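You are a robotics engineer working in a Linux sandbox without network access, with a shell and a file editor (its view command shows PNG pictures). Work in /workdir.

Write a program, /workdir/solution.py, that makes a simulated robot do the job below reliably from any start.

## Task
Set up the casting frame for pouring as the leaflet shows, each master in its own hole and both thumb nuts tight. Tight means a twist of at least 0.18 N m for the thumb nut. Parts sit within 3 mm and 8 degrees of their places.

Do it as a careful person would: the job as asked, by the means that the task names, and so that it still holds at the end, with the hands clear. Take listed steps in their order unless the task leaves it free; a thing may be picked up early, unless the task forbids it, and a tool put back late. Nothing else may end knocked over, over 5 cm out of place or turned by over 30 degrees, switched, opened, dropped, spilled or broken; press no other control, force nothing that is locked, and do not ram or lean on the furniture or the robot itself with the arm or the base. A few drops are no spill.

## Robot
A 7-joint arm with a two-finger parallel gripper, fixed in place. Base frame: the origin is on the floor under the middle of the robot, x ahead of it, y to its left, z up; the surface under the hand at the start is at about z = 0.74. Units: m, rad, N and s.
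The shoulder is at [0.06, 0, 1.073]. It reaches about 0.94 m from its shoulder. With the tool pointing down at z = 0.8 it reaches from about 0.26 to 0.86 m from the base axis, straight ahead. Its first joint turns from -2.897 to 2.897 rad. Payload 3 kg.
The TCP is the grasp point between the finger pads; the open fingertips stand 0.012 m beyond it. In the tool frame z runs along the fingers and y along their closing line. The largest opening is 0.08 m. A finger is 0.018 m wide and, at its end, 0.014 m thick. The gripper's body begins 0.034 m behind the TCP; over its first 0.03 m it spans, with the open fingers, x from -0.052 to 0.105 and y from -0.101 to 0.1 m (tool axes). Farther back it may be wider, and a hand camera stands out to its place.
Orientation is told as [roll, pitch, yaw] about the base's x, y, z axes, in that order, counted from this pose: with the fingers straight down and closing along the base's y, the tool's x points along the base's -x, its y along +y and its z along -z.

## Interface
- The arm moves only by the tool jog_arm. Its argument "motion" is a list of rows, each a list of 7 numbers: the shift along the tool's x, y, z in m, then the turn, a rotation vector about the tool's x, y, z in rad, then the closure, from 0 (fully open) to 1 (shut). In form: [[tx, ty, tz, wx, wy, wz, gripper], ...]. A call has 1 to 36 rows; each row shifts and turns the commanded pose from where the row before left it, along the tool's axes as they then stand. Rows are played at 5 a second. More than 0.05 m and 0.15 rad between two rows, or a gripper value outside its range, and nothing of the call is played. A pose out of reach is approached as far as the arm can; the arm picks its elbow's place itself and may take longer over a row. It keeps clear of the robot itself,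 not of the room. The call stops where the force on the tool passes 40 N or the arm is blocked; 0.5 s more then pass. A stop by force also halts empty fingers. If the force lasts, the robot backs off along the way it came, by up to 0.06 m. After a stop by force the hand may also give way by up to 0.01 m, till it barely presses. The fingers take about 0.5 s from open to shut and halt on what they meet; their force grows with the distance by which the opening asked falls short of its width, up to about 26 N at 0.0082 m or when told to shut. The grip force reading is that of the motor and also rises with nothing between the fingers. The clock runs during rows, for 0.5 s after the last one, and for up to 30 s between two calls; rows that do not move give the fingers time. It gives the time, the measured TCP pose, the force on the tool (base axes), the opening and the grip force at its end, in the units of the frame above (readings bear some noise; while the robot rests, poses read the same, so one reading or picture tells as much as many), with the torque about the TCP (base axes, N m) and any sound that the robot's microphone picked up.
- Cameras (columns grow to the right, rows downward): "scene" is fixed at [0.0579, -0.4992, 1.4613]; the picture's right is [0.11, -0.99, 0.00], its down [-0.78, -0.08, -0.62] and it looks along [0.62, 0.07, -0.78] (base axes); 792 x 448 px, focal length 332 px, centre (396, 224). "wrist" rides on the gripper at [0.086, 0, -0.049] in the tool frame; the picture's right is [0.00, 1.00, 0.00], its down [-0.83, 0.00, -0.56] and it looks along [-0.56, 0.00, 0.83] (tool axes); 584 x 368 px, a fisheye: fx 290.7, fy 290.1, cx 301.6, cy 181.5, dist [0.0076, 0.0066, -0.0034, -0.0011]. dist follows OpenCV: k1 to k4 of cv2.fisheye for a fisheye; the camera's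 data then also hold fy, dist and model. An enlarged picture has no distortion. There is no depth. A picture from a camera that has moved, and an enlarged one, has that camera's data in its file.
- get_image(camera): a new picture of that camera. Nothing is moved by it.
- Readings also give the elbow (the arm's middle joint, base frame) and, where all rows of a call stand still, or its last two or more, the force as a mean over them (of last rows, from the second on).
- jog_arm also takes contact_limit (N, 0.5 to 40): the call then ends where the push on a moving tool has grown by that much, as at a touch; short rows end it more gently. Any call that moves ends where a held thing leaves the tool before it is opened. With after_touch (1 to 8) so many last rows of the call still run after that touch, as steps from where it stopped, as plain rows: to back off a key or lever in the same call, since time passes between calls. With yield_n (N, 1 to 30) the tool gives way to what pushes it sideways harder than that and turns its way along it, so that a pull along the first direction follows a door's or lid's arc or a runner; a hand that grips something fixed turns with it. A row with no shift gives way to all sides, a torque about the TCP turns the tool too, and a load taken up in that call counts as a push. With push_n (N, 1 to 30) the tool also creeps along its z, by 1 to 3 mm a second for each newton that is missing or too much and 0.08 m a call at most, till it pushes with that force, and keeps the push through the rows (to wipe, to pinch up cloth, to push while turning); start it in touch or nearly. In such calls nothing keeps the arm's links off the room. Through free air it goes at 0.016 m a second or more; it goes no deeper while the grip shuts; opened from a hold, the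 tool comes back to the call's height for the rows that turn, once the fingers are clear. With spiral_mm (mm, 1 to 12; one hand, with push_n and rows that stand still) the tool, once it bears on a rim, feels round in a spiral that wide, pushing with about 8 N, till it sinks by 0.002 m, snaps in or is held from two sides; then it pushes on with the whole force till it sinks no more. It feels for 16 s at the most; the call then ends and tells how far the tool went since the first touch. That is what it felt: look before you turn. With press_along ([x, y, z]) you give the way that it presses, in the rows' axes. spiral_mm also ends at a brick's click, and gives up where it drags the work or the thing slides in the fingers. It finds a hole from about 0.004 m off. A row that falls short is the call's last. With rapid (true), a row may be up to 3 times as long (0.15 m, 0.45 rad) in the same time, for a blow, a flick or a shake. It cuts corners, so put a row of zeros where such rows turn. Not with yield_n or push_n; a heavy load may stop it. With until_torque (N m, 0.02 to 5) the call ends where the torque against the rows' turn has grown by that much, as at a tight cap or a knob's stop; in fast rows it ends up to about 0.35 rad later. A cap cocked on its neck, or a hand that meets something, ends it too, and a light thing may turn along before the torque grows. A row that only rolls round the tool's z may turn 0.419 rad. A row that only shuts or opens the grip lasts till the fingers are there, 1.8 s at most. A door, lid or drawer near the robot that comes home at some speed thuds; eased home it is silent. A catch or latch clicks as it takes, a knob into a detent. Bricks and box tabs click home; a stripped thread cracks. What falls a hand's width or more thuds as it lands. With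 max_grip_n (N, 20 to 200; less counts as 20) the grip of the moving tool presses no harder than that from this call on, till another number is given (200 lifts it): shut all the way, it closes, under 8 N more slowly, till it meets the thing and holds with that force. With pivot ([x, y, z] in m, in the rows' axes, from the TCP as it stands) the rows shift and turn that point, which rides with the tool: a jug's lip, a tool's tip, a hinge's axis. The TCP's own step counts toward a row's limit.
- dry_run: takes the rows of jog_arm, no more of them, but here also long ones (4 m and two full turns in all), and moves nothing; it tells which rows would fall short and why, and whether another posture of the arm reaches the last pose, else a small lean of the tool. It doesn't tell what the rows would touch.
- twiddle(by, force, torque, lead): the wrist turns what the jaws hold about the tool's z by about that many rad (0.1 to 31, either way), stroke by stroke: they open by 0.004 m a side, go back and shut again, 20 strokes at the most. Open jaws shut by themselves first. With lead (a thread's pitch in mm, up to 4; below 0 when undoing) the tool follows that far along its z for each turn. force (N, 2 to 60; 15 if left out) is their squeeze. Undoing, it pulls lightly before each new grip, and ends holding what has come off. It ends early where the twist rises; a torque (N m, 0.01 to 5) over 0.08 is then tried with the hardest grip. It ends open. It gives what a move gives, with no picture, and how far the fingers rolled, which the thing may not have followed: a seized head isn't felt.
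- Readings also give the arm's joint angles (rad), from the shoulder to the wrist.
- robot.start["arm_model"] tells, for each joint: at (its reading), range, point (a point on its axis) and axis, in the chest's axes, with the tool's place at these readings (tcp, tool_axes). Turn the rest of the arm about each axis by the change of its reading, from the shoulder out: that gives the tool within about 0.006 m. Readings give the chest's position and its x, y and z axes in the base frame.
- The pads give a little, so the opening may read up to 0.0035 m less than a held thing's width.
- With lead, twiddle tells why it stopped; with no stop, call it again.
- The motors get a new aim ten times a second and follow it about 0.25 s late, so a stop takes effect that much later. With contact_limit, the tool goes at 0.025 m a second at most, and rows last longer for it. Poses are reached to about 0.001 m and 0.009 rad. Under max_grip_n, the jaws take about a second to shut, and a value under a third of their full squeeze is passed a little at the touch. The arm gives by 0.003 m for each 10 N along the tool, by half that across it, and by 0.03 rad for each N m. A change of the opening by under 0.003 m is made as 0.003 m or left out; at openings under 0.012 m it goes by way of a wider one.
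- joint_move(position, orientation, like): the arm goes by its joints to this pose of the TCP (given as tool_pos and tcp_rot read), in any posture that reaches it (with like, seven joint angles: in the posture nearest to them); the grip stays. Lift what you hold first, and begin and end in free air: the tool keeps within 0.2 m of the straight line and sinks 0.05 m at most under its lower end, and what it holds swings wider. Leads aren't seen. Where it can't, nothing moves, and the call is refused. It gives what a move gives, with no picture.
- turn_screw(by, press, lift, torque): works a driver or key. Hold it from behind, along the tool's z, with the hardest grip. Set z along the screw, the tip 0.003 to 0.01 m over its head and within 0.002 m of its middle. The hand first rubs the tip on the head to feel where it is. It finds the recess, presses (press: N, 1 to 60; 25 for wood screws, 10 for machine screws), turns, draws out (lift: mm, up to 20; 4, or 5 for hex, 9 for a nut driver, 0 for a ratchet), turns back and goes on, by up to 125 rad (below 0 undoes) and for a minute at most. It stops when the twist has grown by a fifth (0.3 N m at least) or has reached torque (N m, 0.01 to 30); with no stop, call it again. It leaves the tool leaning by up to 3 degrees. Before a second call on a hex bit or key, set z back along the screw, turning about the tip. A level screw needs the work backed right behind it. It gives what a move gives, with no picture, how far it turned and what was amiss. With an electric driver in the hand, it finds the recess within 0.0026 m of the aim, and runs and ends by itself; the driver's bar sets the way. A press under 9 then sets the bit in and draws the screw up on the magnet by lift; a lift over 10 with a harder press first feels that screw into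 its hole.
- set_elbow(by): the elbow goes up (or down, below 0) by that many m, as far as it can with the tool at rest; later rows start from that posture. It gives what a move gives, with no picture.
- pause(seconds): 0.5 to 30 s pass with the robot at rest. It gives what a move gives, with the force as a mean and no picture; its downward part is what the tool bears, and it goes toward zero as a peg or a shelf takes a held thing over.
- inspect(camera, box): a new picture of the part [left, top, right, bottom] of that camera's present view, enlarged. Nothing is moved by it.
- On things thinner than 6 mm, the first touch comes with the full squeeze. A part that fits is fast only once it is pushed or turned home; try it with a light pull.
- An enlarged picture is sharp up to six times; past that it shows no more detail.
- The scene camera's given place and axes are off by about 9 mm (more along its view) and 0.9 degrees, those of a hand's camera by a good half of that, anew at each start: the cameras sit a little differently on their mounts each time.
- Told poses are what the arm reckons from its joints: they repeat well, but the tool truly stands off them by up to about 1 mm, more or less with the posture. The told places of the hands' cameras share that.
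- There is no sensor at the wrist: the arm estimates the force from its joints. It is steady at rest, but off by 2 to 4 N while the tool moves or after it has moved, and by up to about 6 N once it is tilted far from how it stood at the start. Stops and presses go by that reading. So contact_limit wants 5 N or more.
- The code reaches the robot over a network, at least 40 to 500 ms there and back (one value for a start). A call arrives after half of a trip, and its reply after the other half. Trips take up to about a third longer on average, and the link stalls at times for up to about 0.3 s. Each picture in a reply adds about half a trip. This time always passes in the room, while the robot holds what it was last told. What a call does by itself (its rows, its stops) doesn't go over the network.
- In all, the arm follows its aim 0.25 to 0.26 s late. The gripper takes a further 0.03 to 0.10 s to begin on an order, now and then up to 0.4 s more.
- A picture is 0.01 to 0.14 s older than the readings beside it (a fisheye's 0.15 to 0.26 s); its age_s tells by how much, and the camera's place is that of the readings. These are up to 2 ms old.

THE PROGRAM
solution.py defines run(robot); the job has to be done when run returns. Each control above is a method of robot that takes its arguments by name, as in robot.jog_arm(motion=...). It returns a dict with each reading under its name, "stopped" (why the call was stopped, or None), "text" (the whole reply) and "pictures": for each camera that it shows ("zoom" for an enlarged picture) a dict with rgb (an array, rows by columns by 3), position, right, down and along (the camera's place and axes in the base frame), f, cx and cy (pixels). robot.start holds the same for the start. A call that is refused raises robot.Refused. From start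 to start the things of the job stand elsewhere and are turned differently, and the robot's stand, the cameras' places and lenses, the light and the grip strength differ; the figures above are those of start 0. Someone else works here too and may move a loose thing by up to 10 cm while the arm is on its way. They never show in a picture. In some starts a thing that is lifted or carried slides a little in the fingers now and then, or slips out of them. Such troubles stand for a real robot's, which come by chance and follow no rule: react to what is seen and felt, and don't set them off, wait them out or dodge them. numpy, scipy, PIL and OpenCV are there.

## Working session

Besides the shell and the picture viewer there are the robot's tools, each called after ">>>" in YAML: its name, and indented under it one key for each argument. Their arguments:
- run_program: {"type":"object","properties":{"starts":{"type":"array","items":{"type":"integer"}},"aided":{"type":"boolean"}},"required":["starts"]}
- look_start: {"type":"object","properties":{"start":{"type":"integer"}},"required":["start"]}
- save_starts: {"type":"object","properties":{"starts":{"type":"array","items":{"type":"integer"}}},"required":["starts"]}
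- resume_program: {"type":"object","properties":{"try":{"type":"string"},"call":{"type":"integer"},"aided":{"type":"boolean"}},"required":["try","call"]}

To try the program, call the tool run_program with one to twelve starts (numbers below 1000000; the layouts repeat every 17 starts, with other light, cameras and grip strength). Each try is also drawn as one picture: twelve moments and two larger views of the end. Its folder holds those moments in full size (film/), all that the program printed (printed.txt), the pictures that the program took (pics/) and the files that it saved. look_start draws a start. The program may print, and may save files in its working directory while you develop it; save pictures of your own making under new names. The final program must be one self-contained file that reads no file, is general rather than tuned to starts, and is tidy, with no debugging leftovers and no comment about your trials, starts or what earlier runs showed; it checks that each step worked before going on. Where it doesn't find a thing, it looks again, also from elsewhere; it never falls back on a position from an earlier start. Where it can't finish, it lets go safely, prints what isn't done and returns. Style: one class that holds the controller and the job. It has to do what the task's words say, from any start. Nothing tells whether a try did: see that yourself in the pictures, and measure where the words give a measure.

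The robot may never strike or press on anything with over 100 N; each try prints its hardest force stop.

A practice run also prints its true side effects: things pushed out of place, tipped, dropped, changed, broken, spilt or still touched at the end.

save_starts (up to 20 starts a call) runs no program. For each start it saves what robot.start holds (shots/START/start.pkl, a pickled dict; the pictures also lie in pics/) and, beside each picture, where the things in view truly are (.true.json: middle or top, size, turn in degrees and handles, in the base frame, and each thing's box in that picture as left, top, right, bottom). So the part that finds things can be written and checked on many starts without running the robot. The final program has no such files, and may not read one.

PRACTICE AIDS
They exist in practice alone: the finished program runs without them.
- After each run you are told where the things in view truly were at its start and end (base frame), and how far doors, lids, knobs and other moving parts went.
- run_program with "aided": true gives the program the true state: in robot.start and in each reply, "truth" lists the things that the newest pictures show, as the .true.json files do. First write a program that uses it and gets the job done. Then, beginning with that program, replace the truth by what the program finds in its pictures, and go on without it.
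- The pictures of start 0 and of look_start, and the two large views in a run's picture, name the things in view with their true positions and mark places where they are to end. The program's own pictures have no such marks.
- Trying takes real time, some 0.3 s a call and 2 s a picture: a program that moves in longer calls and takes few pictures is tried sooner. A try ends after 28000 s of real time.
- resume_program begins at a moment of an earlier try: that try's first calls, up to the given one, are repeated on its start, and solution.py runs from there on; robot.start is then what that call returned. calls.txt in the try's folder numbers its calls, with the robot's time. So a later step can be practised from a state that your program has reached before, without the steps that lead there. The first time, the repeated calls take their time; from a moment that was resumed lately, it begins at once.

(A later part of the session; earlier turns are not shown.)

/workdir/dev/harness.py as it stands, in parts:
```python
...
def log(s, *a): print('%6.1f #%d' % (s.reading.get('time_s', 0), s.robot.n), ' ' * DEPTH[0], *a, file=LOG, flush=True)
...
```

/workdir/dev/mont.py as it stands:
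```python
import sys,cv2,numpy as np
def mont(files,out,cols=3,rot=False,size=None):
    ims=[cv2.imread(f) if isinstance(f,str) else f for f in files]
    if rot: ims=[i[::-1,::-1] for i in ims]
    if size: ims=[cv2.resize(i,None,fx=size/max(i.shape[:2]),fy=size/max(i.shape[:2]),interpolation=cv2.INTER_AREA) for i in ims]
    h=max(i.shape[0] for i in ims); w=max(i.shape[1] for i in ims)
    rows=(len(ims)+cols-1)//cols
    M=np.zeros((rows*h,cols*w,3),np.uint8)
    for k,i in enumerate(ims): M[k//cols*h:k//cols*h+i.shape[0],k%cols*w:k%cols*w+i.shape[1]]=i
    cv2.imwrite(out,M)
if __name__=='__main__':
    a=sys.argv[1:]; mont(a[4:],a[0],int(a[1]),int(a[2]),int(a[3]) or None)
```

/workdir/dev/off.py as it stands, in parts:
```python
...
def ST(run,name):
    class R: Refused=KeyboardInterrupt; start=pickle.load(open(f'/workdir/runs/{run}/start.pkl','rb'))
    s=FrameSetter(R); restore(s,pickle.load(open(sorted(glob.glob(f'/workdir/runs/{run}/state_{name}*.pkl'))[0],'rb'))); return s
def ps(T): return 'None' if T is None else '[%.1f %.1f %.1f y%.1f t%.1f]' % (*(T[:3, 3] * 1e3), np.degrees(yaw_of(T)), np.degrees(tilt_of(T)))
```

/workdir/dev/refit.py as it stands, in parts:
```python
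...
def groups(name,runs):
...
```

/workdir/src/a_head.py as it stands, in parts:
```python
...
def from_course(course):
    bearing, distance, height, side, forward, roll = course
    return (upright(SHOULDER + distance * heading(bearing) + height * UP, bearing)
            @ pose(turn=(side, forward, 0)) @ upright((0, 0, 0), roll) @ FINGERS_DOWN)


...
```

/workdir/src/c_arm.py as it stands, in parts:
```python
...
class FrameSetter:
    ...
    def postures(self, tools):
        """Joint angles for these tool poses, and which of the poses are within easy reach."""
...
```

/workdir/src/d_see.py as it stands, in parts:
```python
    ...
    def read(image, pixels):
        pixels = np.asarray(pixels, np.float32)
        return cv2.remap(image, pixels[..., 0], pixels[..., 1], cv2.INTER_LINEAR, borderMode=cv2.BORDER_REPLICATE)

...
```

View /workdir/runs/029_start1005/film.png

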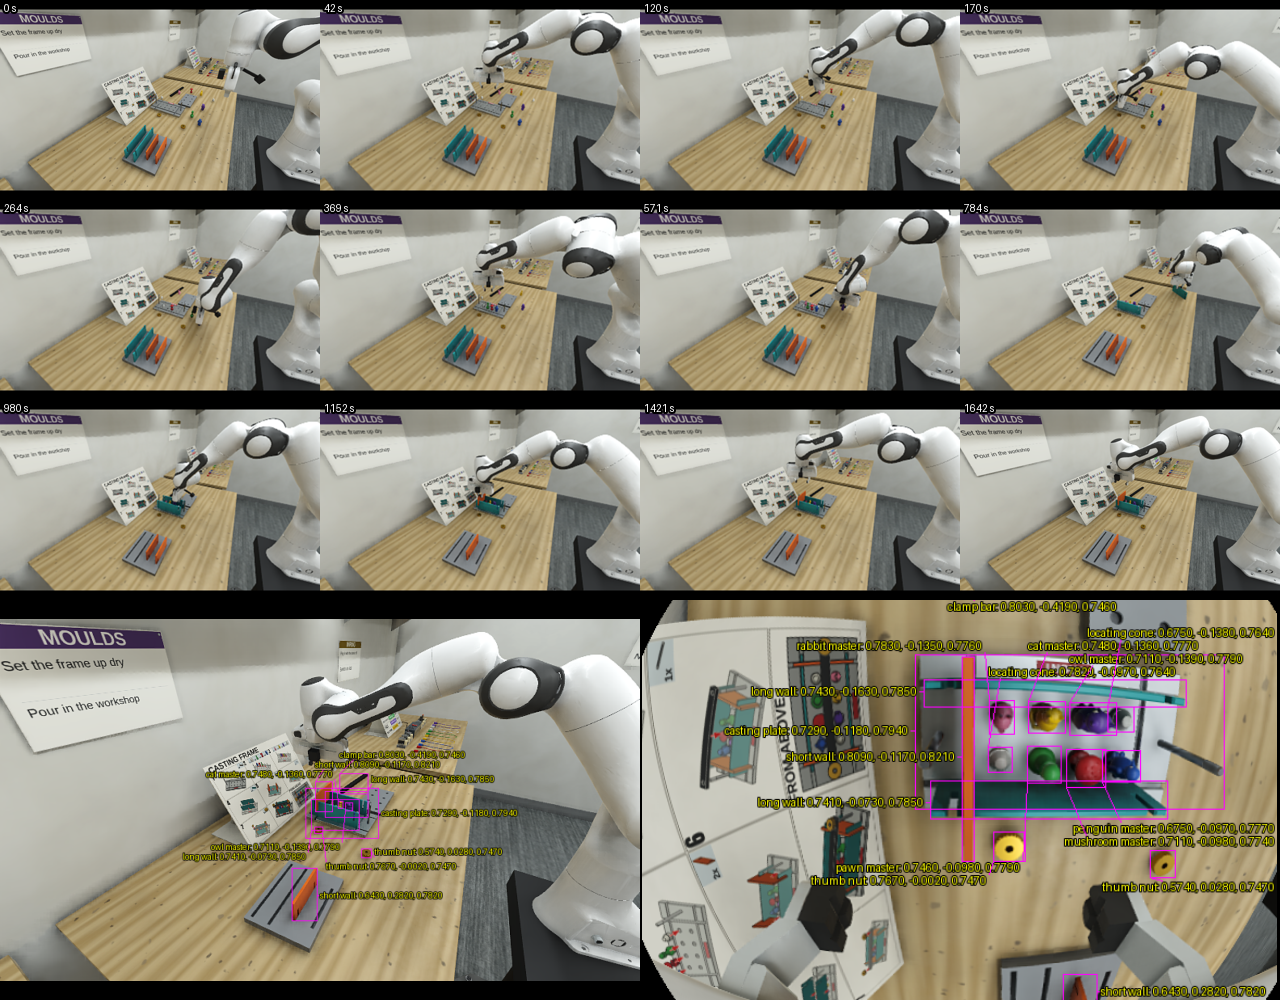

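```bash
cd /workdir && cut -c1-220 runs/029_start1005/log.txt | awk '$1>745 && $1<772 || $1>985 && $1<1090' | grep -v "empty_hand"; sed -n 640,668p runs/029_start1005/calls.txt | cut -c1-250
```

```text
 751.6 #466  fit_anew v139 [690.2 288.4 745.5 y94.5 t0.5] 0.86
 751.6 #466  plan_placing at [ 9.  0. 72.] pitch 0 w 6.0 goal [728.9 -160.3 747.8 y0.4 t0.0]
 755.2 #469  fit v142 0.91 moved [0.2 0.3 0.0 y0.1 t0.0]
 760.9 #473  lower False miss [-0.   0.3  0.2]
 764.3 #476  pick width 5.5 force [-0.1, 0.4, -1.1] [ 9.3 -0.  72.2] [-0.   0.1 -0. ]
 768.8 #478  fit v143 0.65 moved [0.1 0.1 -0.1 y-0.0 t0.1]
 768.8 #478  measure_held [ 9.2  0.1 72.2] [-0.  0. -0.]
 768.8 #479  fit_plate v144 0.37 moved [-0.1 -20.4 -0.0 y-0.2 t0.0]
 768.8 #479  SETBACK in insert the plate is not where it was
 770.8 #480  plan_parking long wall at [ 9.2 -0.1 74.2] pitch 0 w 7.2 goal [444.0 -554.0 739.0 y-45.0 t0.0]
 985.2 #617  ===== long wall move 3 9 real 873
 994.5 #623  fit_anew v191 [729.1 -160.4 748.3 y0.4 t0.3] 0.92
 994.5 #623  is_home True [0.2 0.2 0.5 y0.1 t0.3]
 994.5 #623  ===== review
1002.9 #629  fit_plate v194 0.67 moved [-0.0 0.3 0.0 y0.0 t0.0]
1002.9 #629  fit v194 0.87 moved [-0.4 -0.5 0.3 y-0.3 t1.1]
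1002.9 #629  is_home True [-0.4 -0.5 0.3 y-0.3 t1.1]
1002.9 #629  fit v194 0.86 moved [0.1 -0.2 0.1 y0.3 t0.2]
1002.9 #629  is_home True [0.1 -0.2 0.1 y0.3 t0.2]
1002.9 #629  fit v194 0.90 moved [0.0 -0.6 0.0 y-0.1 t0.2]
1002.9 #629  is_home True [0.0 -0.6 0.0 y0.0 t0.2]
1002.9 #629  fit v194 0.61 moved [-0.2 -1.3 -1.4 y-0.1 t0.3]
1002.9 #629  is_home True [-0.2 -1.3 -1.4 y0.0 t0.3]
1002.9 #629  fit v194 0.85 moved [-0.0 -0.1 0.3 y-0.9 t0.4]
1002.9 #629  is_home True [-0.0 -0.1 0.3 y-0.9 t0.4]
1002.9 #629  fit v194 0.82 moved [0.1 -0.1 0.3 y0.3 t0.4]
1002.9 #629  is_home True [0.1 -0.1 0.3 y0.3 t0.4]
1002.9 #629  fit v194 0.85 moved [-0.2 -0.6 0.2 y1.0 t0.3]
1002.9 #629  is_home True [-0.2 -0.6 0.2 y1.0 t0.3]
1002.9 #629  fit v194 0.84 moved [0.6 -0.4 0.6 y-0.0 t0.3]
1002.9 #629  is_home True [0.6 -0.4 0.6 y-0.0 t0.3]
1002.9 #629  fit v194 0.87 moved [0.3 0.3 0.4 y-0.0 t0.3]
1002.9 #629  is_home True [0.3 0.3 0.4 y-0.0 t0.3]
1002.9 #629  review []
1002.9 #629  ===== short wall move 0 10 real 886
1014.2 #635  fit_anew v197 [594.1 280.9 745.5 y94.7 t0.3] 0.91
1014.2 #635  plan_placing at [18.8  0.  71.9] pitch 12 w 6.0 goal [808.2 -114.3 747.8 y90.3 t0.0]
1021.0 #638  fit v200 0.97 moved [-0.4 0.3 -0.0 y-0.0 t0.0]
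1026.8 #642  lower False miss [ 0.2  0.2 -0. ]
1030.3 #645  pick width 5.5 force [-0.2, 1.6, -2.4] [ 3.8 -0.  74.2] [ -0.  -11.7  -0. ]
1035.3 #646  travel miss [-1.5 -0.1  3.1] [-0.014, 0.799, -0.101, 1.279, -0.159, 1.045, -1.578]
1035.3 #647  fit v201 0.96 moved [-0.0 0.2 -0.0 y-0.1 t0.0]
1035.3 #647  measure_held [ 3.9  0.2 74.2] [ -0.  -11.7  -0.1]
1035.3 #648  fit_plate v202 0.77 moved [-0.1 0.1 -0.0 y-0.0 t0.0]
1039.8 #651  lower False miss [-0.1  0.1 -0.5]
1039.8 #652  fit v203 0.95 moved [-0.0 0.2 -0.0 y-0.1 t0.0]
1039.8 #652  measure_held [ 3.8  0.2 74.2] [ -0.  -11.8  -0.1]
1039.8 #653  fit_plate v204 0.75 moved [-0.1 -0.1 -0.0 y0.1 t0.0]
1042.3 #655  lower False miss [-0.2 -0.3  0.1]
1052.6 #657       ! jog_arm stopped in row 9: the force on the tool changed by as much a force: [1.4, -0.4, -0.8] wrist_torque: [-0.15, 0.3, -0.14] width: 0.0055
1052.6 #657  insert [-2.1 -0.2 32.4 y0.1 t0.2]
1057.1 #661  ===== short wall move 1 10 real 943
1067.0 #667  fit_anew v205 [823.8 -113.8 749.2 y-89.3 t12.9] 0.77
1067.0 #667  is_home False [-0.3 15.8 1.4 y0.4 t12.9]
1067.0 #667  plan_placing at [-18.   0.  72.] pitch 0 w 6.0 goal [808.0 -114.3 747.8 y-89.6 t0.0]
1075.3 #670  fit v208 0.79 moved [-0.2 -0.2 0.0 y-0.2 t0.0]
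1081.2 #674  lower False miss [ 0.1 -1.1  0. ]
1084.5 #677  pick width 6.3 force [1.0, -0.7, -1.1] [16.6 -0.  72.6] [   0.3   -0.  -180. ]
1086.9 #679  fit v209 0.91 moved [0.1 -0.1 -0.1 y-0.1 t0.0]
1086.9 #679  measure_held [16.7  0.1 72.7] [ -0.3   0.  179.9]
1086.9 #680  fit_plate v210 0.77 moved [-0.3 0.1 0.0 y0.0 t0.0]
640 1024.2 s jog_arm
641 1025.4 s jog_arm
642 1026.8 s jog_arm
643 1027.8 s jog_arm
644 1028.7 s jog_arm
645 1030.3 s jog_arm
646 1035.3 s jog_arm
647 1035.3 s get_image
648 1035.5 s inspect
649 1037.2 s jog_arm
650 1038.4 s jog_arm
651 1039.8 s jog_arm
652 1039.8 s get_image
653 1040.0 s inspect
654 1041.1 s jog_arm
655 1042.3 s jog_arm
656 1050.3 s jog_arm
657 1052.6 s jog_arm
658 1053.5 s jog_arm
659 1054.5 s jog_arm
660 1055.5 s jog_arm
661 1057.1 s jog_arm
662 1059.9 s jog_arm
663 1060.0 s inspect
664 1063.4 s jog_arm
665 1063.5 s inspect
666 1067.0 s jog_arm
667 1067.0 s inspect
668 1068.9 s jog_arm
```

```bash
cd /workdir && cut -c1-200 runs/029_start1010/log.txt | grep -v " lower False\|fit_plate\|empty_hand\|is_home True" | awk '$1>200' | grep -v " fit v.* moved" | head -90
```

```text
 201.0 #102  pick width 24.1 force [-0.8, 0.1, -0.4] [-33.4  -0.2  30.5] [  9.4 -54.5 -18.5]
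 206.8 #104  measure_held [-33.9  -0.6  30.7] [  8.1 -55.  -18.2]
 214.6 #109       ! jog_arm stopped in row 8: the force on the tool changed by as much a force: [-1.5, 0.5, 1.1] wrist_torque: [0.03, -0.4, 0.29] width: 0.0241
 220.1 #113  set_down 
 220.1 #113  ===== mushroom move 1 1 real 211
 231.0 #119  fit_anew v40 [369.0 -601.2 739.4 y-1.1 t0.2] 0.88
 231.0 #119  plan_placing at [-0.1 -0.1 43.4] pitch 0 w 26.0 goal [677.5 -193.1 749.4 y-94.3 t0.0]
 249.8 #129  pick width 24.1 force [-1.2, -0.5, -0.2] [-0.1 -0.1 43.7] [ -0.2   0.1 -44.8]
 254.9 #131  measure_held [ 0.5 -0.2 43.5] [ -0.9  -0.1 -45. ]
 261.9 #137  measure_held [ 0.5 -0.3 43.5] [ -0.9  -0.1 -44.9]
 268.2 #141       ! jog_arm stopped in row 13: the force on the tool changed by as much  force: [-0.7, -1.1, 1.6] wrist_torque: [0.15, -0.14, 0.07] width: 0.0241
 268.2 #141  insert [0.4 0.4 -0.1 y-0.1 t0.1]
 274.2 #145  ===== mushroom move 2 1 real 256
 283.5 #151  fit_anew v48 [677.9 -192.3 749.3 y-92.6 t1.0] 0.86
 283.5 #151  ===== penguin move 0 2 real 265
 294.9 #157  fit_anew v51 [722.0 -371.4 739.7 y-4.3 t0.1] 0.96
 294.9 #157  plan_placing at [-2.2  0.9 27.3] pitch 0 w 25.9 goal [680.6 -156.6 749.4 y-94.2 t0.0]
 312.7 #167  pick width 24.9 force [-0.8, 0.0, 0.0] [-2.3 -0.3 27.1] [ 0.1  0.4 14.8]
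 317.5 #169  measure_held [-2.   0.5 27.1] [ 1.2  0.3 14.8]
 324.3 #175  measure_held [-2.   0.5 27.1] [ 1.3  0.1 14.7]
 330.4 #179       ! jog_arm stopped in row 13: the force on the tool changed by as much  force: [-0.7, 0.9, 2.4] wrist_torque: [0.0, -0.13, 0.1] width: 0.0249
 330.4 #179  insert [-0.0 0.2 -0.3 y-0.1 t0.3]
 336.1 #183  ===== penguin move 1 2 real 308
 345.6 #189  fit_anew v59 [680.3 -156.7 749.7 y-94.6 t0.2] 0.95
 345.6 #189  ===== pawn move 0 3 real 316
 356.5 #195  fit_anew v62 [799.8 -130.2 739.6 y-6.7 t0.0] 0.93
 356.5 #195  plan_placing at [ 0.1  0.  56.2] pitch 0 w 13.9 goal [675.1 -228.9 749.4 y40.8 t0.0]
 373.2 #205  pick width 14.0 force [-0.1, -0.1, -0.8] [-0.   0.1 56.4] [  0.1   0.1 -15. ]
 376.8 #207  measure_held [ 0.2 -0.4 56.4] [ -1.    0.2 -14.3]
 383.6 #213  measure_held [ 0.1 -0.5 56.3] [ -1.   -0.2 -14.8]
 390.0 #217       ! jog_arm stopped in row 13: the force on the tool changed by as much  force: [-1.7, 0.7, 1.9] wrist_torque: [-0.04, -0.14, 0.02] width: 0.014
 390.0 #217  insert [0.0 0.1 -0.3 y0.0 t0.1]
 395.8 #221  ===== pawn move 1 3 real 358
 404.9 #227  fit_anew v70 [675.3 -229.0 749.6 y15.1 t0.0] 0.92
 404.9 #227  ===== cone move 0 4 real 366
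 416.2 #233  fit_anew v73 [806.1 -383.3 739.6 y12.9 t0.0] 0.89
 416.2 #233  plan_placing at [-1.9  3.3 23.8] pitch 24 w 19.7 goal [640.3 -154.0 749.4 y55.7 t0.0]
 423.8 #236  SETBACK in pick the cone has been moved
 462.9 #264  spot_parts v77 missing [] tilted ['cone[800.2 -466.2 764.1 y26.7 t121.2]', 'clamp bar[733.0 -533.5 738.4 y74.7 t9.0]']
 462.9 #264  ===== review
 490.7 #270  review []
 490.7 #270  ===== cone move 1 4 real 446
 503.2 #276  fit_anew v93 [808.9 -492.5 749.7 y-176.4 t90.1] 0.88
 503.2 #276  plan_parking cone None
 503.2 #276  SETBACK in advance there is no way to grasp the cone
 526.8 #288       ! joint_move  force: [-1.8, -0.1, 0.9] wrist_torque: [0.1, -0.26, -0.01] width: 0.0801 joint angles: [-0.991, 0.103, -0.066, 2.178, 0.007, 1.079, -0.007]
 526.8 #288  change_posture 
 547.3 #307  spot_parts v96 missing [] tilted ['cone[799.1 -465.7 763.4 y34.9 t116.8]', 'clamp bar[732.2 -532.9 739.6 y-105.2 t9.9]']
 547.3 #307  ===== review
 581.8 #313  review []
 581.8 #313  ===== cone move 2 4 real 532
 594.0 #319  fit_anew v112 [808.8 -492.5 749.7 y-176.5 t90.2] 0.88
 594.0 #319  plan_parking cone None
 594.0 #319  SETBACK in advance there is no way to grasp the cone
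 633.3 #347  spot_parts v115 missing [] tilted ['cone[809.2 -492.2 750.5 y-169.0 t78.8]', 'clamp bar[732.3 -532.8 739.3 y-105.4 t9.8]']
 633.3 #347  ===== review
 662.9 #353  review []
 662.9 #353  ===== cone move 3 4 real 605
 675.6 #359  fit_anew v131 [808.5 -492.5 750.0 y-176.1 t90.0] 0.89
 675.6 #359  plan_parking cone None
 675.6 #359  SETBACK in advance there is no way to grasp the cone
 714.9 #387  spot_parts v134 missing [] tilted ['cone[801.3 -472.7 763.7 y75.0 t135.8]', 'clamp bar[733.3 -533.2 738.4 y-105.2 t10.0]']
 714.9 #387  ===== review
 756.0 #393  review []
 756.0 #393  ===== cone move 4 4 real 690
 768.5 #399  fit_anew v150 [808.8 -492.6 749.5 y-176.5 t89.9] 0.84
 768.5 #399  plan_parking cone None
 768.5 #399  SETBACK in advance there is no way to grasp the cone
 808.2 #427  spot_parts v153 missing [] tilted ['cone[801.2 -469.4 760.9 y29.0 t119.0]', 'clamp bar[732.6 -533.0 739.0 y-105.0 t10.1]']
 808.2 #427  ===== review
 833.0 #433  review []
 833.0 #433  ===== cone move 5 4 real 748
 845.8 #439  fit_anew v169 [808.4 -492.5 750.1 y-176.5 t90.2] 0.88
 845.8 #439  plan_parking cone None
 845.8 #439  SETBACK in advance there is no way to grasp the cone
 885.3 #467  spot_parts v172 missing [] tilted ['cone[800.0 -467.3 762.7 y34.6 t118.8]', 'clamp bar[732.4 -533.4 739.1 y74.7 t10.5]']
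 885.3 #467  ===== review
 917.7 #473  review []
 917.7 #473  ===== cone move 6 4 real 831
 930.7 #479  fit_anew v188 [808.5 -492.6 749.8 y-176.8 t90.6] 0.87
 930.7 #479  plan_parking cone None
 930.7 #479  SETBACK in advance there is no way to grasp the cone
 970.1 #507  spot_parts v191 missing [] tilted ['cone[802.6 -472.7 763.8 y76.0 t135.2]', 'clamp bar[732.9 -533.4 738.9 y75.1 t9.7]']
 970.1 #507  ===== review
1010.8 #513  review []
1010.8 #513  ===== cone move 7 4 real 925
1023.8 #519  fit_anew v207 [808.8 -492.4 749.7 y4.3 t89.2] 0.88
1023.8 #519  plan_parking cone None
1023.8 #519  SETBACK in advance there is no way to grasp the cone
1065.3 #547  spot_parts v210 missing [] tilted ['cone[802.1 -466.3 760.7 y12.1 t113.7]', 'clamp bar[732.2 -533.1 739.5 y-105.4 t10.1]']
```

```bash
cd /workdir && cat dev/sh.py dev/off.py && ls runs/029_start1005 | grep "v_\(14\|19\|20\)"
```

```text
# sh.py run cols size n... : pictures with the believed poses drawn in
from off import *
a=sys.argv[1:]; ims=[]
for n in a[3:]:
    s,v=L(a[0],int(n)); im=np.ascontiguousarray(v.rgb[...,::-1])
    for p in s.parts:
        T=v.tool@s.in_hand if p is s.held else p.pose
        if T is not None: draw(s,v,p.kind,T,(0,255,255) if p is not s.held else (255,0,255),im)
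    im=np.ascontiguousarray(im[::-1,::-1]); cv2.putText(im,f'{n} {v.tag}',(5,25),0,0.9,(255,255,255),2); ims.append(im)
mont(ims,'../m.png',int(a[1]),False,int(a[2]) or None)
import os; os.environ['OPENBLAS_NUM_THREADS']='1'
import glob,pickle,time,sys
exec(compile(''.join(open(f).read() for f in sorted(glob.glob('/workdir/src/*.py'))),'core','exec'),globals())
np.set_printoptions(precision=2,suppress=True,linewidth=180)
def V(run,tag):
    out=[]
    for f in sorted(glob.glob(f'/workdir/runs/{run}/v_*_{tag}.pkl')):
        d=pickle.load(open(f,'rb')); d['rgb']=cv2.imdecode(d['rgb'],1); d['maps']={}; d['file']=f; out.append(SimpleNamespace(**d))
    return out
def S(run):
    class R: Refused=KeyboardInterrupt; start=pickle.load(open(f'/workdir/runs/{run}/start.pkl','rb'))
    s=FrameSetter(R); s.balance(V(run,'survey')); s.truth=pickle.load(open(f'/workdir/runs/{run}/truth.pkl','rb')); return s
def tpose(t): return upright((*t['centre'][:2],t['foot_top_z'][0]),np.radians(t['yaw']))
def cal(run):
    s=S(run); s.plate=tpose([t for t in s.truth if 'plate' in t['name']][0]); s.true_plate=s.plate; s.ok=s.calibrate(V(run,'plate')); return s
def kindname(t):
    n=t['name']; return 'cone' if 'cone' in n else n.replace(' master','')
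def draw(s,v,shape,T,col=(0,255,255),im=None):
    im=np.ascontiguousarray(v.rgb[...,::-1]) if im is None else im
    for q in s.outline(v,shape.pieces if hasattr(shape,'pieces') else shape,T)[2]: cv2.circle(im,tuple(map(int,np.round(q*4))),3,col,-1,shift=2)
    return im
from mont import mont
def restore(s,d):
    for k,v in d.items():
        if k not in('parts','held','n'): setattr(s,k,v)
    for p,q in zip(s.parts,d['parts']): vars(p).update(q)
    s.held=None if d['held'] is None else s.parts[d['held']]
def L(run,n):
    """setter in the state of picture n, and that view"""
    class R: Refused=KeyboardInterrupt; start=pickle.load(open(f'/workdir/runs/{run}/start.pkl','rb'))
    f=glob.glob(f'/workdir/runs/{run}/v_{n:03d}_*.pkl')[0]; d=pickle.load(open(f,'rb')); d['rgb']=cv2.imdecode(d['rgb'],1); d['maps']={}; d['id']=n; d['tag']=f.split('_')[-1][:-4]
    s=FrameSetter(R); restore(s,d['state']); return s,SimpleNamespace(**d)
def ST(run,name):
    class R: Refused=KeyboardInterrupt; start=pickle.load(open(f'/workdir/runs/{run}/start.pkl','rb'))
    s=FrameSetter(R); restore(s,pickle.load(open(sorted(glob.glob(f'/workdir/runs/{run}/state_{name}*.pkl'))[0],'rb'))); return s
def ps(T): return 'None' if T is None else '[%.1f %.1f %.1f y%.1f t%.1f]' % (*(T[:3, 3] * 1e3), np.degrees(yaw_of(T)), np.degrees(tilt_of(T)))
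v_140_locate.pkl
v_141_locate.pkl
v_142_pick.pkl
v_143_measureheld.pkl
v_144_insert.pkl
v_145_frameviews.pkl
v_146_frameviews.pkl
v_147_frameviews.pkl
v_148_survey.pkl
v_149_survey.pkl
v_190_insert.pkl
v_191_locate.pkl
v_192_locate.pkl
v_193_locate.pkl
v_194_frameviews.pkl
v_195_frameviews.pkl
v_196_frameviews.pkl
v_197_locate.pkl
v_198_locate.pkl
v_199_locate.pkl
v_200_pick.pkl
v_201_measureheld.pkl
v_202_insert.pkl
v_203_measureheld.pkl
v_204_insert.pkl
v_205_locate.pkl
v_206_locate.pkl
v_207_locate.pkl
v_208_pick.pkl
v_209_measureheld.pkl
```

```bash
cd /workdir/dev && python3 sh.py 029_start1005 3 520 144 163 202 204 205 206 207 210 281
```

```text
(no output)
```

View /workdir/m.png

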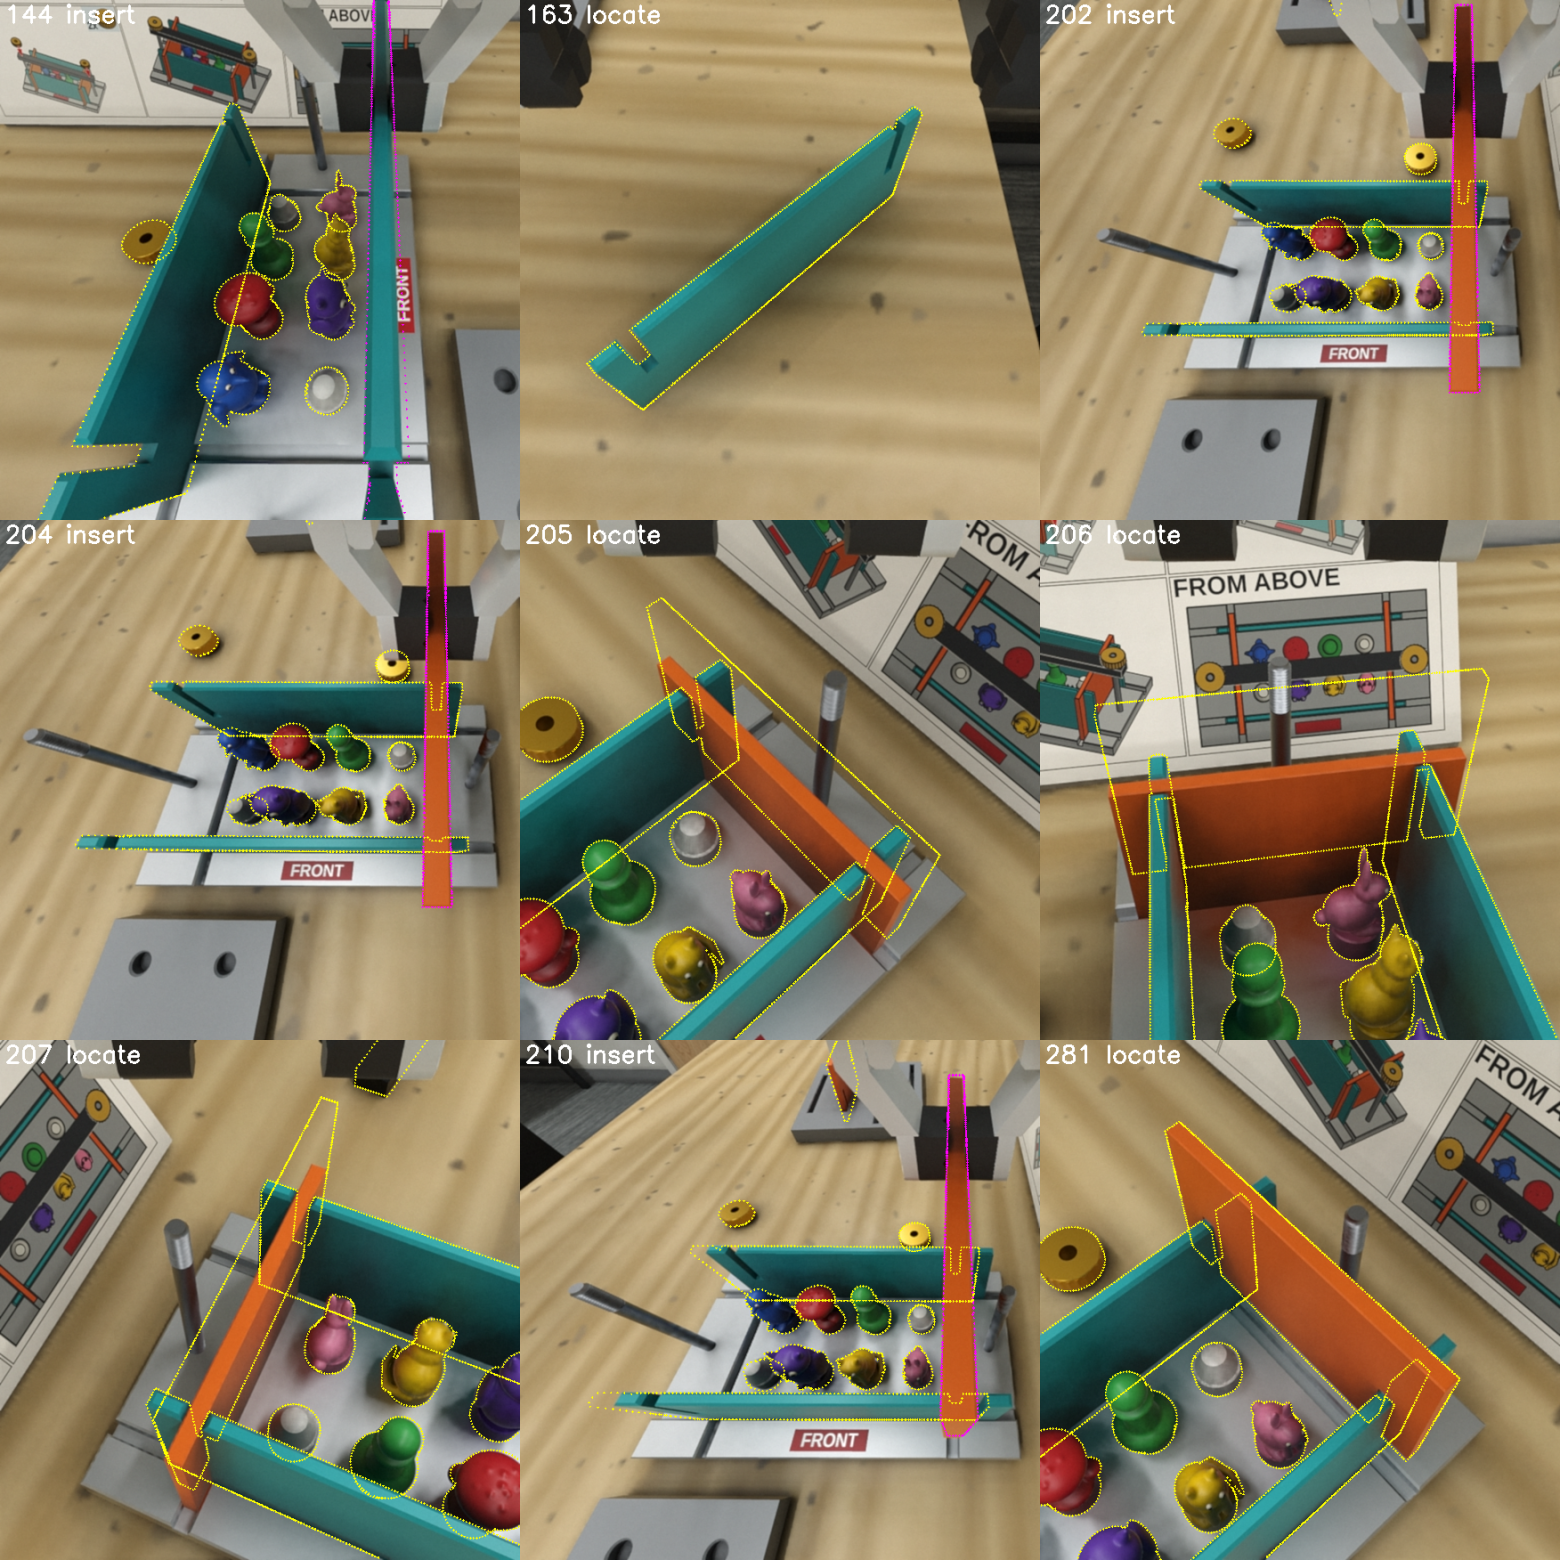

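```bash
cd /workdir && python3 - <<'E'
import re,glob
import numpy as np
rows=[]
for f in sorted(glob.glob('runs/0[12]*/log.txt')):
    L=open(f).read().split('\n'); cur=None
    for i,l in enumerate(L):
        m=re.search(r'===== (.*?)( move|$)',l)
        if m: cur=m.group(1)
        m=re.search(r'is_home (\w+) \[(\S+) (\S+) (\S+) y(\S+) t(\S+)\]',l)
        if m and cur=='long wall': rows.append((f.split('/')[1],m.group(1),*map(float,m.groups()[1:])))
a=np.array([r[2:] for r in rows if r[1]=='True']); print(len(a), np.percentile(np.abs(a),[50,90,97,100],axis=0))
print([r for r in rows if r[1]=='False' or abs(r[2])>0.9])
E
cd dev && cat > t80.py <<'E'
from off import *
s=ST('029_start1010','0270_advance')
for lean in (0,12,24,35,45,52,58,64,70):
    out=[]
    for roll in (0,np.pi/2,np.pi,-np.pi/2):
        ds=np.arange(0.75,1.0,0.002)
        T=np.array([from_course([-0.55,d,s.table+0.012,0,-np.radians(lean),roll]) for d in ds])
        ang,ok=s.postures(T)
        out.append(round(ds[ok].max(),3) if ok.any() else None)
    print(lean,out)
print(s.robot.start['arm_model']['range'])
p=s.parts[4]; print(ps(p.pose), ps(s.leaflet))
E
python3 t80.py; python3 sh.py 029_start1010 3 520 76 93 94 95 84 86
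```

```text
35 [[0.5   0.4   0.7   0.1   0.4  ]
 [1.16  0.96  1.4   0.1   0.72 ]
 [1.298 1.198 1.498 0.2   1.388]
 [1.5   1.6   1.6   0.2   2.1  ]]
[('016_start1', 'True', 1.3, -0.4, 1.2, -0.1, 0.4), ('018_start5', 'False', 0.4, 0.2, 0.9, 0.0, 5.0), ('018_start5', 'False', 1.1, -0.1, 1.1, 0.0, 5.5), ('019_start5', 'True', -1.1, 0.2, 0.7, 0.1, 0.3), ('020_start202', 'True', 1.2, 0.3, 0.3, -0.0, 0.5), ('020_start203', 'False', 0.5, 0.2, 1.5, 0.2, 5.5), ('020_start203', 'True', 1.1, 1.1, 1.4, 0.1, 0.6), ('020_start203', 'False', 0.2, 16.6, 3.2, 0.0, 14.7), ('020_start203', 'False', 0.5, 18.9, 3.6, -0.1, 16.4), ('021_start9', 'True', -1.1, -0.7, 0.4, 0.1, 0.3), ('022_start5', 'False', -1.2, 0.6, 0.3, 0.2, 5.9), ('023_start3', 'True', -1.2, 0.5, 0.3, 0.0, 0.1), ('027_start1010', 'False', 0.3, -0.4, 0.3, 0.1, 5.4), ('027_start1010', 'True', 1.5, 0.0, 0.7, 0.1, 0.6), ('027_start353', 'True', 1.0, -1.0, 0.8, -0.1, 0.4)]
0 [np.float64(0.794), np.float64(0.794), np.float64(0.794), np.float64(0.794)]
12 [np.float64(0.83), np.float64(0.83), np.float64(0.83), np.float64(0.83)]
24 [np.float64(0.858), np.float64(0.858), np.float64(0.858), np.float64(0.858)]
35 [np.float64(0.876), np.float64(0.876), np.float64(0.876), np.float64(0.876)]
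45 [np.float64(0.882), np.float64(0.882), np.float64(0.882), np.float64(0.882)]
52 [np.float64(0.882), np.float64(0.882), np.float64(0.882), np.float64(0.882)]
58 [np.float64(0.874), np.float64(0.874), np.float64(0.874), np.float64(0.874)]
64 [np.float64(0.86), np.float64(0.86), np.float64(0.86), np.float64(0.86)]
70 [None, None, None, None]
[[-2.86234, 2.86234], [-1.72788, 1.72788], [-2.86234, 2.86234], [0.10472, 3.03687], [-2.86234, 2.86234], [-0.57596, 3.12414], [-3.64774, 2.07694]]
[800.2 -466.2 764.1 y26.7 t121.2] [868.4 -249.7 739.4 y-93.6 t0.0]
```

View /workdir/m.png

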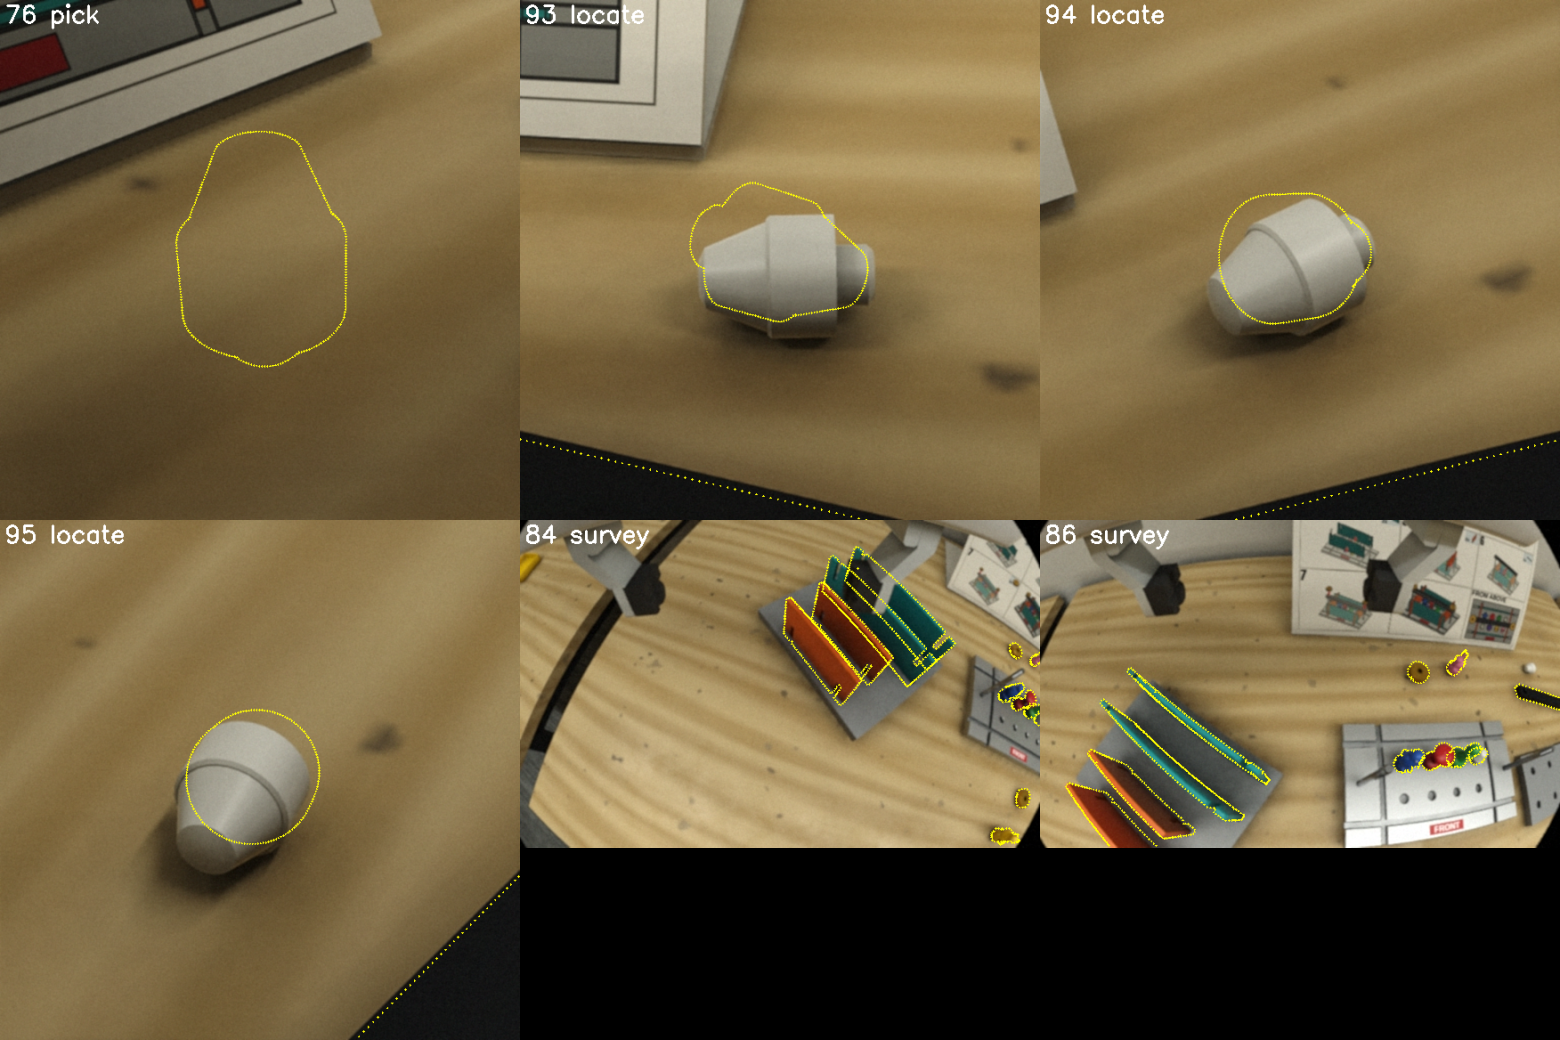

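```bash
cd /workdir && python3 - <<'E'
import re,glob
import numpy as np
n=0
for f in sorted(glob.glob('runs/0[012]*/log.txt')):
    L=open(f).read().split('\n'); last=None; pend=None
    moves=sum('=====' in l and 'move' in l for l in L)
    if moves>8: n+=1
    for i,l in enumerate(L):
        m=re.search(r'===== (.*?) move',l)
        if m: cur=m.group(1); 
        m=re.search(r'fit_anew v\d+ \[(\S+) (\S+) (\S+) y(\S+) t(\S+)\] (\S+)',l)
        if m:
            p=np.array(list(map(float,m.groups())))
            if pend and pend[0]==cur and p[5]>.5:
                print(f.split('/')[1],pend[0],pend[2],'t',pend[3],'from r%.0f'%np.hypot(pend[1][0]-60,pend[1][1]),'to r%.0f'%np.hypot(p[0]-60,p[1]),'d',(p[:2]-pend[1][:2]).round(),'tilt',p[4]); pend=None
            last=p
        m=re.search(r'SETBACK in (\w+) the (.*?) (has been moved|is not where it was)',l)
        if m and m.group(2)!='plate' and last is not None: pend=(m.group(2),last,m.group(1),l.split()[0])
print(n)
E
```

```text
Traceback (most recent call last):
  File "<stdin>", line 14, in <module>
NameError: name 'cur' is not defined. Did you mean: 'chr'?
```

```bash
cd /workdir && cat > dev/moved.py <<'E'
import re,glob
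import numpy as np
n=0
for f in sorted(glob.glob('/workdir/runs/*/log.txt')):
    L=open(f).read().split('\n'); last=None; pend=None; cur=None
    moves=sum('=====' in l and 'move' in l for l in L)
    if moves>8: n+=1
    for i,l in enumerate(L):
        m=re.search(r'===== (.*?) move',l)
        if m: cur=m.group(1)
        m=re.search(r'fit_anew v\d+ \[(\S+) (\S+) (\S+) y(\S+) t(\S+)\] (\S+)',l)
        if m:
            p=np.array(list(map(float,m.groups())))
            if pend and pend[0]==cur and p[5]>.5:
                print(f.split('/')[-2],pend[0],pend[2],'t',pend[3],'from r%.0f'%np.hypot(pend[1][0]-60,pend[1][1]),'to r%.0f'%np.hypot(p[0]-60,p[1]),'d',(p[:2]-pend[1][:2]).round(),'tilt',p[4]); pend=None
            last=p
        m=re.search(r'SETBACK in (\w+) the (.*?) (has been moved|is not where it was)',l)
        if m and m.group(2)!='plate' and last is not None: pend=(m.group(2),last,m.group(1),l.split()[0])
print(n)
E
python3 dev/moved.py; cut -c1-170 runs/027_start1010/log.txt | grep "SETBACK\|===== cone\|fit_anew" | head -60
```

```text
016_start1 thumb nut pick t 1190.7 from r426 to r443 d [24. 55.] tilt 0.0
017_start7 cone advance t 1110.3 from r873 to r884 d [14.  4.] tilt 91.2
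017_start7 cone advance t 1228.7 from r833 to r884 d [ -24. -239.] tilt 89.1
019_start8 penguin advance t 506.1 from r665 to r636 d [-30. -41.] tilt 98.5
019_start8 rabbit advance t 1561.9 from r679 to r667 d [-14. -22.] tilt 99.2
020_start201 thumb nut pick t 1072.0 from r389 to r395 d [ -1. -71.] tilt 0.0
021_start5 thumb nut pick t 2316.2 from r504 to r487 d [-140.  228.] tilt 0.0
023_start12 long wall pick t 100.2 from r633 to r681 d [38. 29.] tilt 0.2
023_start12 long wall pick t 216.0 from r681 to r639 d [-34. -25.] tilt 4.0
023_start12 long wall pick t 388.5 from r639 to r683 d [37. 25.] tilt 1.9
023_start12 long wall pick t 560.3 from r683 to r637 d [-39. -26.] tilt 3.7
023_start12 long wall pick t 726.1 from r637 to r685 d [40. 26.] tilt 3.3
023_start12 long wall pick t 895.5 from r685 to r635 d [-41. -29.] tilt 1.3
023_start12 long wall pick t 1065.7 from r635 to r684 d [40. 29.] tilt 2.6
023_start12 long wall pick t 1232.2 from r684 to r635 d [-40. -29.] tilt 1.7
023_start12 long wall pick t 1401.0 from r635 to r682 d [39. 27.] tilt 0.1
023_start12 long wall pick t 1565.2 from r682 to r635 d [-39. -27.] tilt 1.8
023_start12 long wall advance t 1896.7 from r682 to r685 d [2. 4.] tilt 3.6
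023_start12 long wall advance t 2229.7 from r682 to r683 d [0. 3.] tilt 2.1
023_start12 long wall pick t 2401.9 from r683 to r683 d [ 1. -3.] tilt 1.3
023_start12 long wall pick t 2583.3 from r683 to r684 d [-0.  3.] tilt 2.9
023_start3 long wall advance t 1305.3 from r328 to r329 d [0. 0.] tilt 5.2
024_start306 thumb nut pick t 137.2 from r420 to r743 d [ 345. -196.] tilt 0.0
027_start1010 cone pick t 117.5 from r505 to r839 d [356. -63.] tilt 0.0
027_start1010 cone advance t 1046.6 from r560 to r479 d [-136.  187.] tilt 115.2
027_start1010 short wall advance t 2543.0 from r658 to r657 d [0. 0.] tilt 0.6
027_start353 cone pick t 574.5 from r385 to r449 d [65. -9.] tilt 114.8
029_start1010 cone pick t 423.8 from r839 to r896 d [   3. -109.] tilt 90.1
26
  69.7 #42  ===== cone move 0 0 real 116
 110.5 #48  fit_anew v21 [449.9 -320.8 739.8 y40.1 t0.0] 0.90
 117.5 #51  SETBACK in pick the cone has been moved
 144.9 #73  ===== cone move 1 0 real 203
 187.0 #79  fit_anew v35 [806.0 -383.5 739.9 y-6.9 t0.0] 0.91
 206.7 #91  SETBACK in measure_held the cone does not sit in the fingers as it should
 251.8 #123  ===== cone move 2 0 real 317
 292.8 #129  fit_anew v50 [549.8 -283.8 756.4 y-73.9 t115.9] 0.91
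 335.8 #151  ===== cone move 3 0 real 375
 347.0 #157  fit_anew v55 [370.0 -604.2 756.2 y42.9 t115.6] 0.92
 408.4 #181  ===== cone move 4 0 real 441
 419.1 #187  fit_anew v60 [333.6 -513.1 753.0 y177.0 t97.0] 0.51
 449.5 #199  SETBACK in set_down the hand has no room with the cone as it is held
 499.0 #231  ===== cone move 5 0 real 549
 539.2 #237  fit_anew v75 [367.1 -608.0 756.0 y-35.9 t114.8] 0.83
 593.6 #259  ===== cone move 6 0 real 612
 604.6 #265  fit_anew v80 [331.1 -513.1 754.5 y-164.8 t100.1] 0.57
 649.6 #288  ===== cone move 7 0 real 650
 667.5 #298  fit_anew v85 [495.8 227.2 741.8 y-4.4 t40.7] 0.57
 684.8 #308  SETBACK in pick the cone is not between the fingers as it should be
 715.2 #330  ===== cone move 8 0 real 721
 753.1 #336  fit_anew v99 [404.0 -333.4 739.8 y4.1 t0.0] 0.92
 791.8 #362  ===== cone move 9 0 real 768
 800.9 #368  fit_anew v107 [672.8 -264.9 749.8 y-92.8 t0.9] 0.84
 813.9 #374  fit_anew v110 [692.3 -601.5 749.1 y-70.7 t84.7] 0.88
 860.0 #401  fit_anew v115 [368.5 -602.1 739.6 y-2.0 t0.2] 0.86
 913.4 #433  fit_anew v123 [678.0 -192.9 749.6 y-91.9 t1.1] 0.89
 925.0 #439  fit_anew v126 [722.0 -371.6 739.7 y-4.4 t0.0] 0.96
 976.7 #471  fit_anew v134 [680.6 -156.9 749.9 y-95.2 t0.2] 0.95
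 987.8 #477  fit_anew v137 [799.8 -130.4 739.8 y80.3 t0.0] 0.94
1035.3 #509  fit_anew v145 [675.4 -228.7 749.8 y15.8 t0.2] 0.96
1035.3 #509  ===== cone move 0 4 real 947
1046.6 #515  fit_anew v148 [619.0 36.9 754.0 y4.4 t28.0] 0.20
1046.6 #515  SETBACK in advance the cone is not where it was
1101.8 #543  ===== cone move 1 4 real 1004
1114.3 #549  fit_anew v164 [483.3 224.2 756.4 y58.1 t115.2] 0.93
1164.9 #570  ===== cone move 2 4 real 1054
1175.0 #576  fit_anew v169 [417.7 351.0 756.4 y-150.4 t115.9] 0.88
1227.2 #598  ===== cone move 3 4 real 1103
1238.3 #604  fit_anew v174 [554.2 354.8 756.3 y152.5 t115.0] 0.92
1290.4 #626  ===== cone move 4 4 real 1153
1300.3 #632  fit_anew v179 [416.5 347.7 750.3 y-156.2 t90.8] 0.89
1327.1 #644  SETBACK in set_down the hand has no room with the cone as it is held
1405.5 #682  ===== cone move 5 4 real 1256
1417.8 #688  fit_anew v197 [556.4 358.7 739.9 y5.8 t0.0] 0.90
1440.5 #700  SETBACK in measure_held the cone does not sit in the fingers as it should
1515.7 #741  ===== cone move 6 4 real 1352
1527.0 #747  fit_anew v215 [412.8 -330.3 739.9 y0.8 t0.0] 0.92
1548.5 #759  SETBACK in measure_held the cone does not sit in the fingers as it should
1621.2 #797  ===== cone move 7 4 real 1442
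1633.6 #803  fit_anew v233 [484.8 238.1 739.8 y6.7 t0.0] 0.92
1701.9 #853  ===== cone move 8 4 real 1517
1715.2 #859  fit_anew v247 [640.3 -153.9 749.9 y177.7 t1.1] 0.86
1726.5 #865  fit_anew v250 [808.5 -279.6 739.7 y-176.6 t0.1] 0.92
1783.0 #897  fit_anew v258 [632.7 -262.1 749.8 y-94.3 t0.2] 0.94
1794.0 #903  fit_anew v261 [438.2 -472.5 739.6 y-94.4 t0.0] 0.93
1813.5 #914  SETBACK in travel the owl slipped out of the fingers
1869.2 #948  fit_anew v278 [556.5 -249.2 749.8 y-5.8 t88.9] 0.88
1881.8 #954  fit_anew v281 [532.9 -242.8 739.6 y-4.1 t0.0] 0.89
1927.3 #981  fit_anew v286 [556.4 -249.4 749.3 y-3.0 t89.1] 0.88
```

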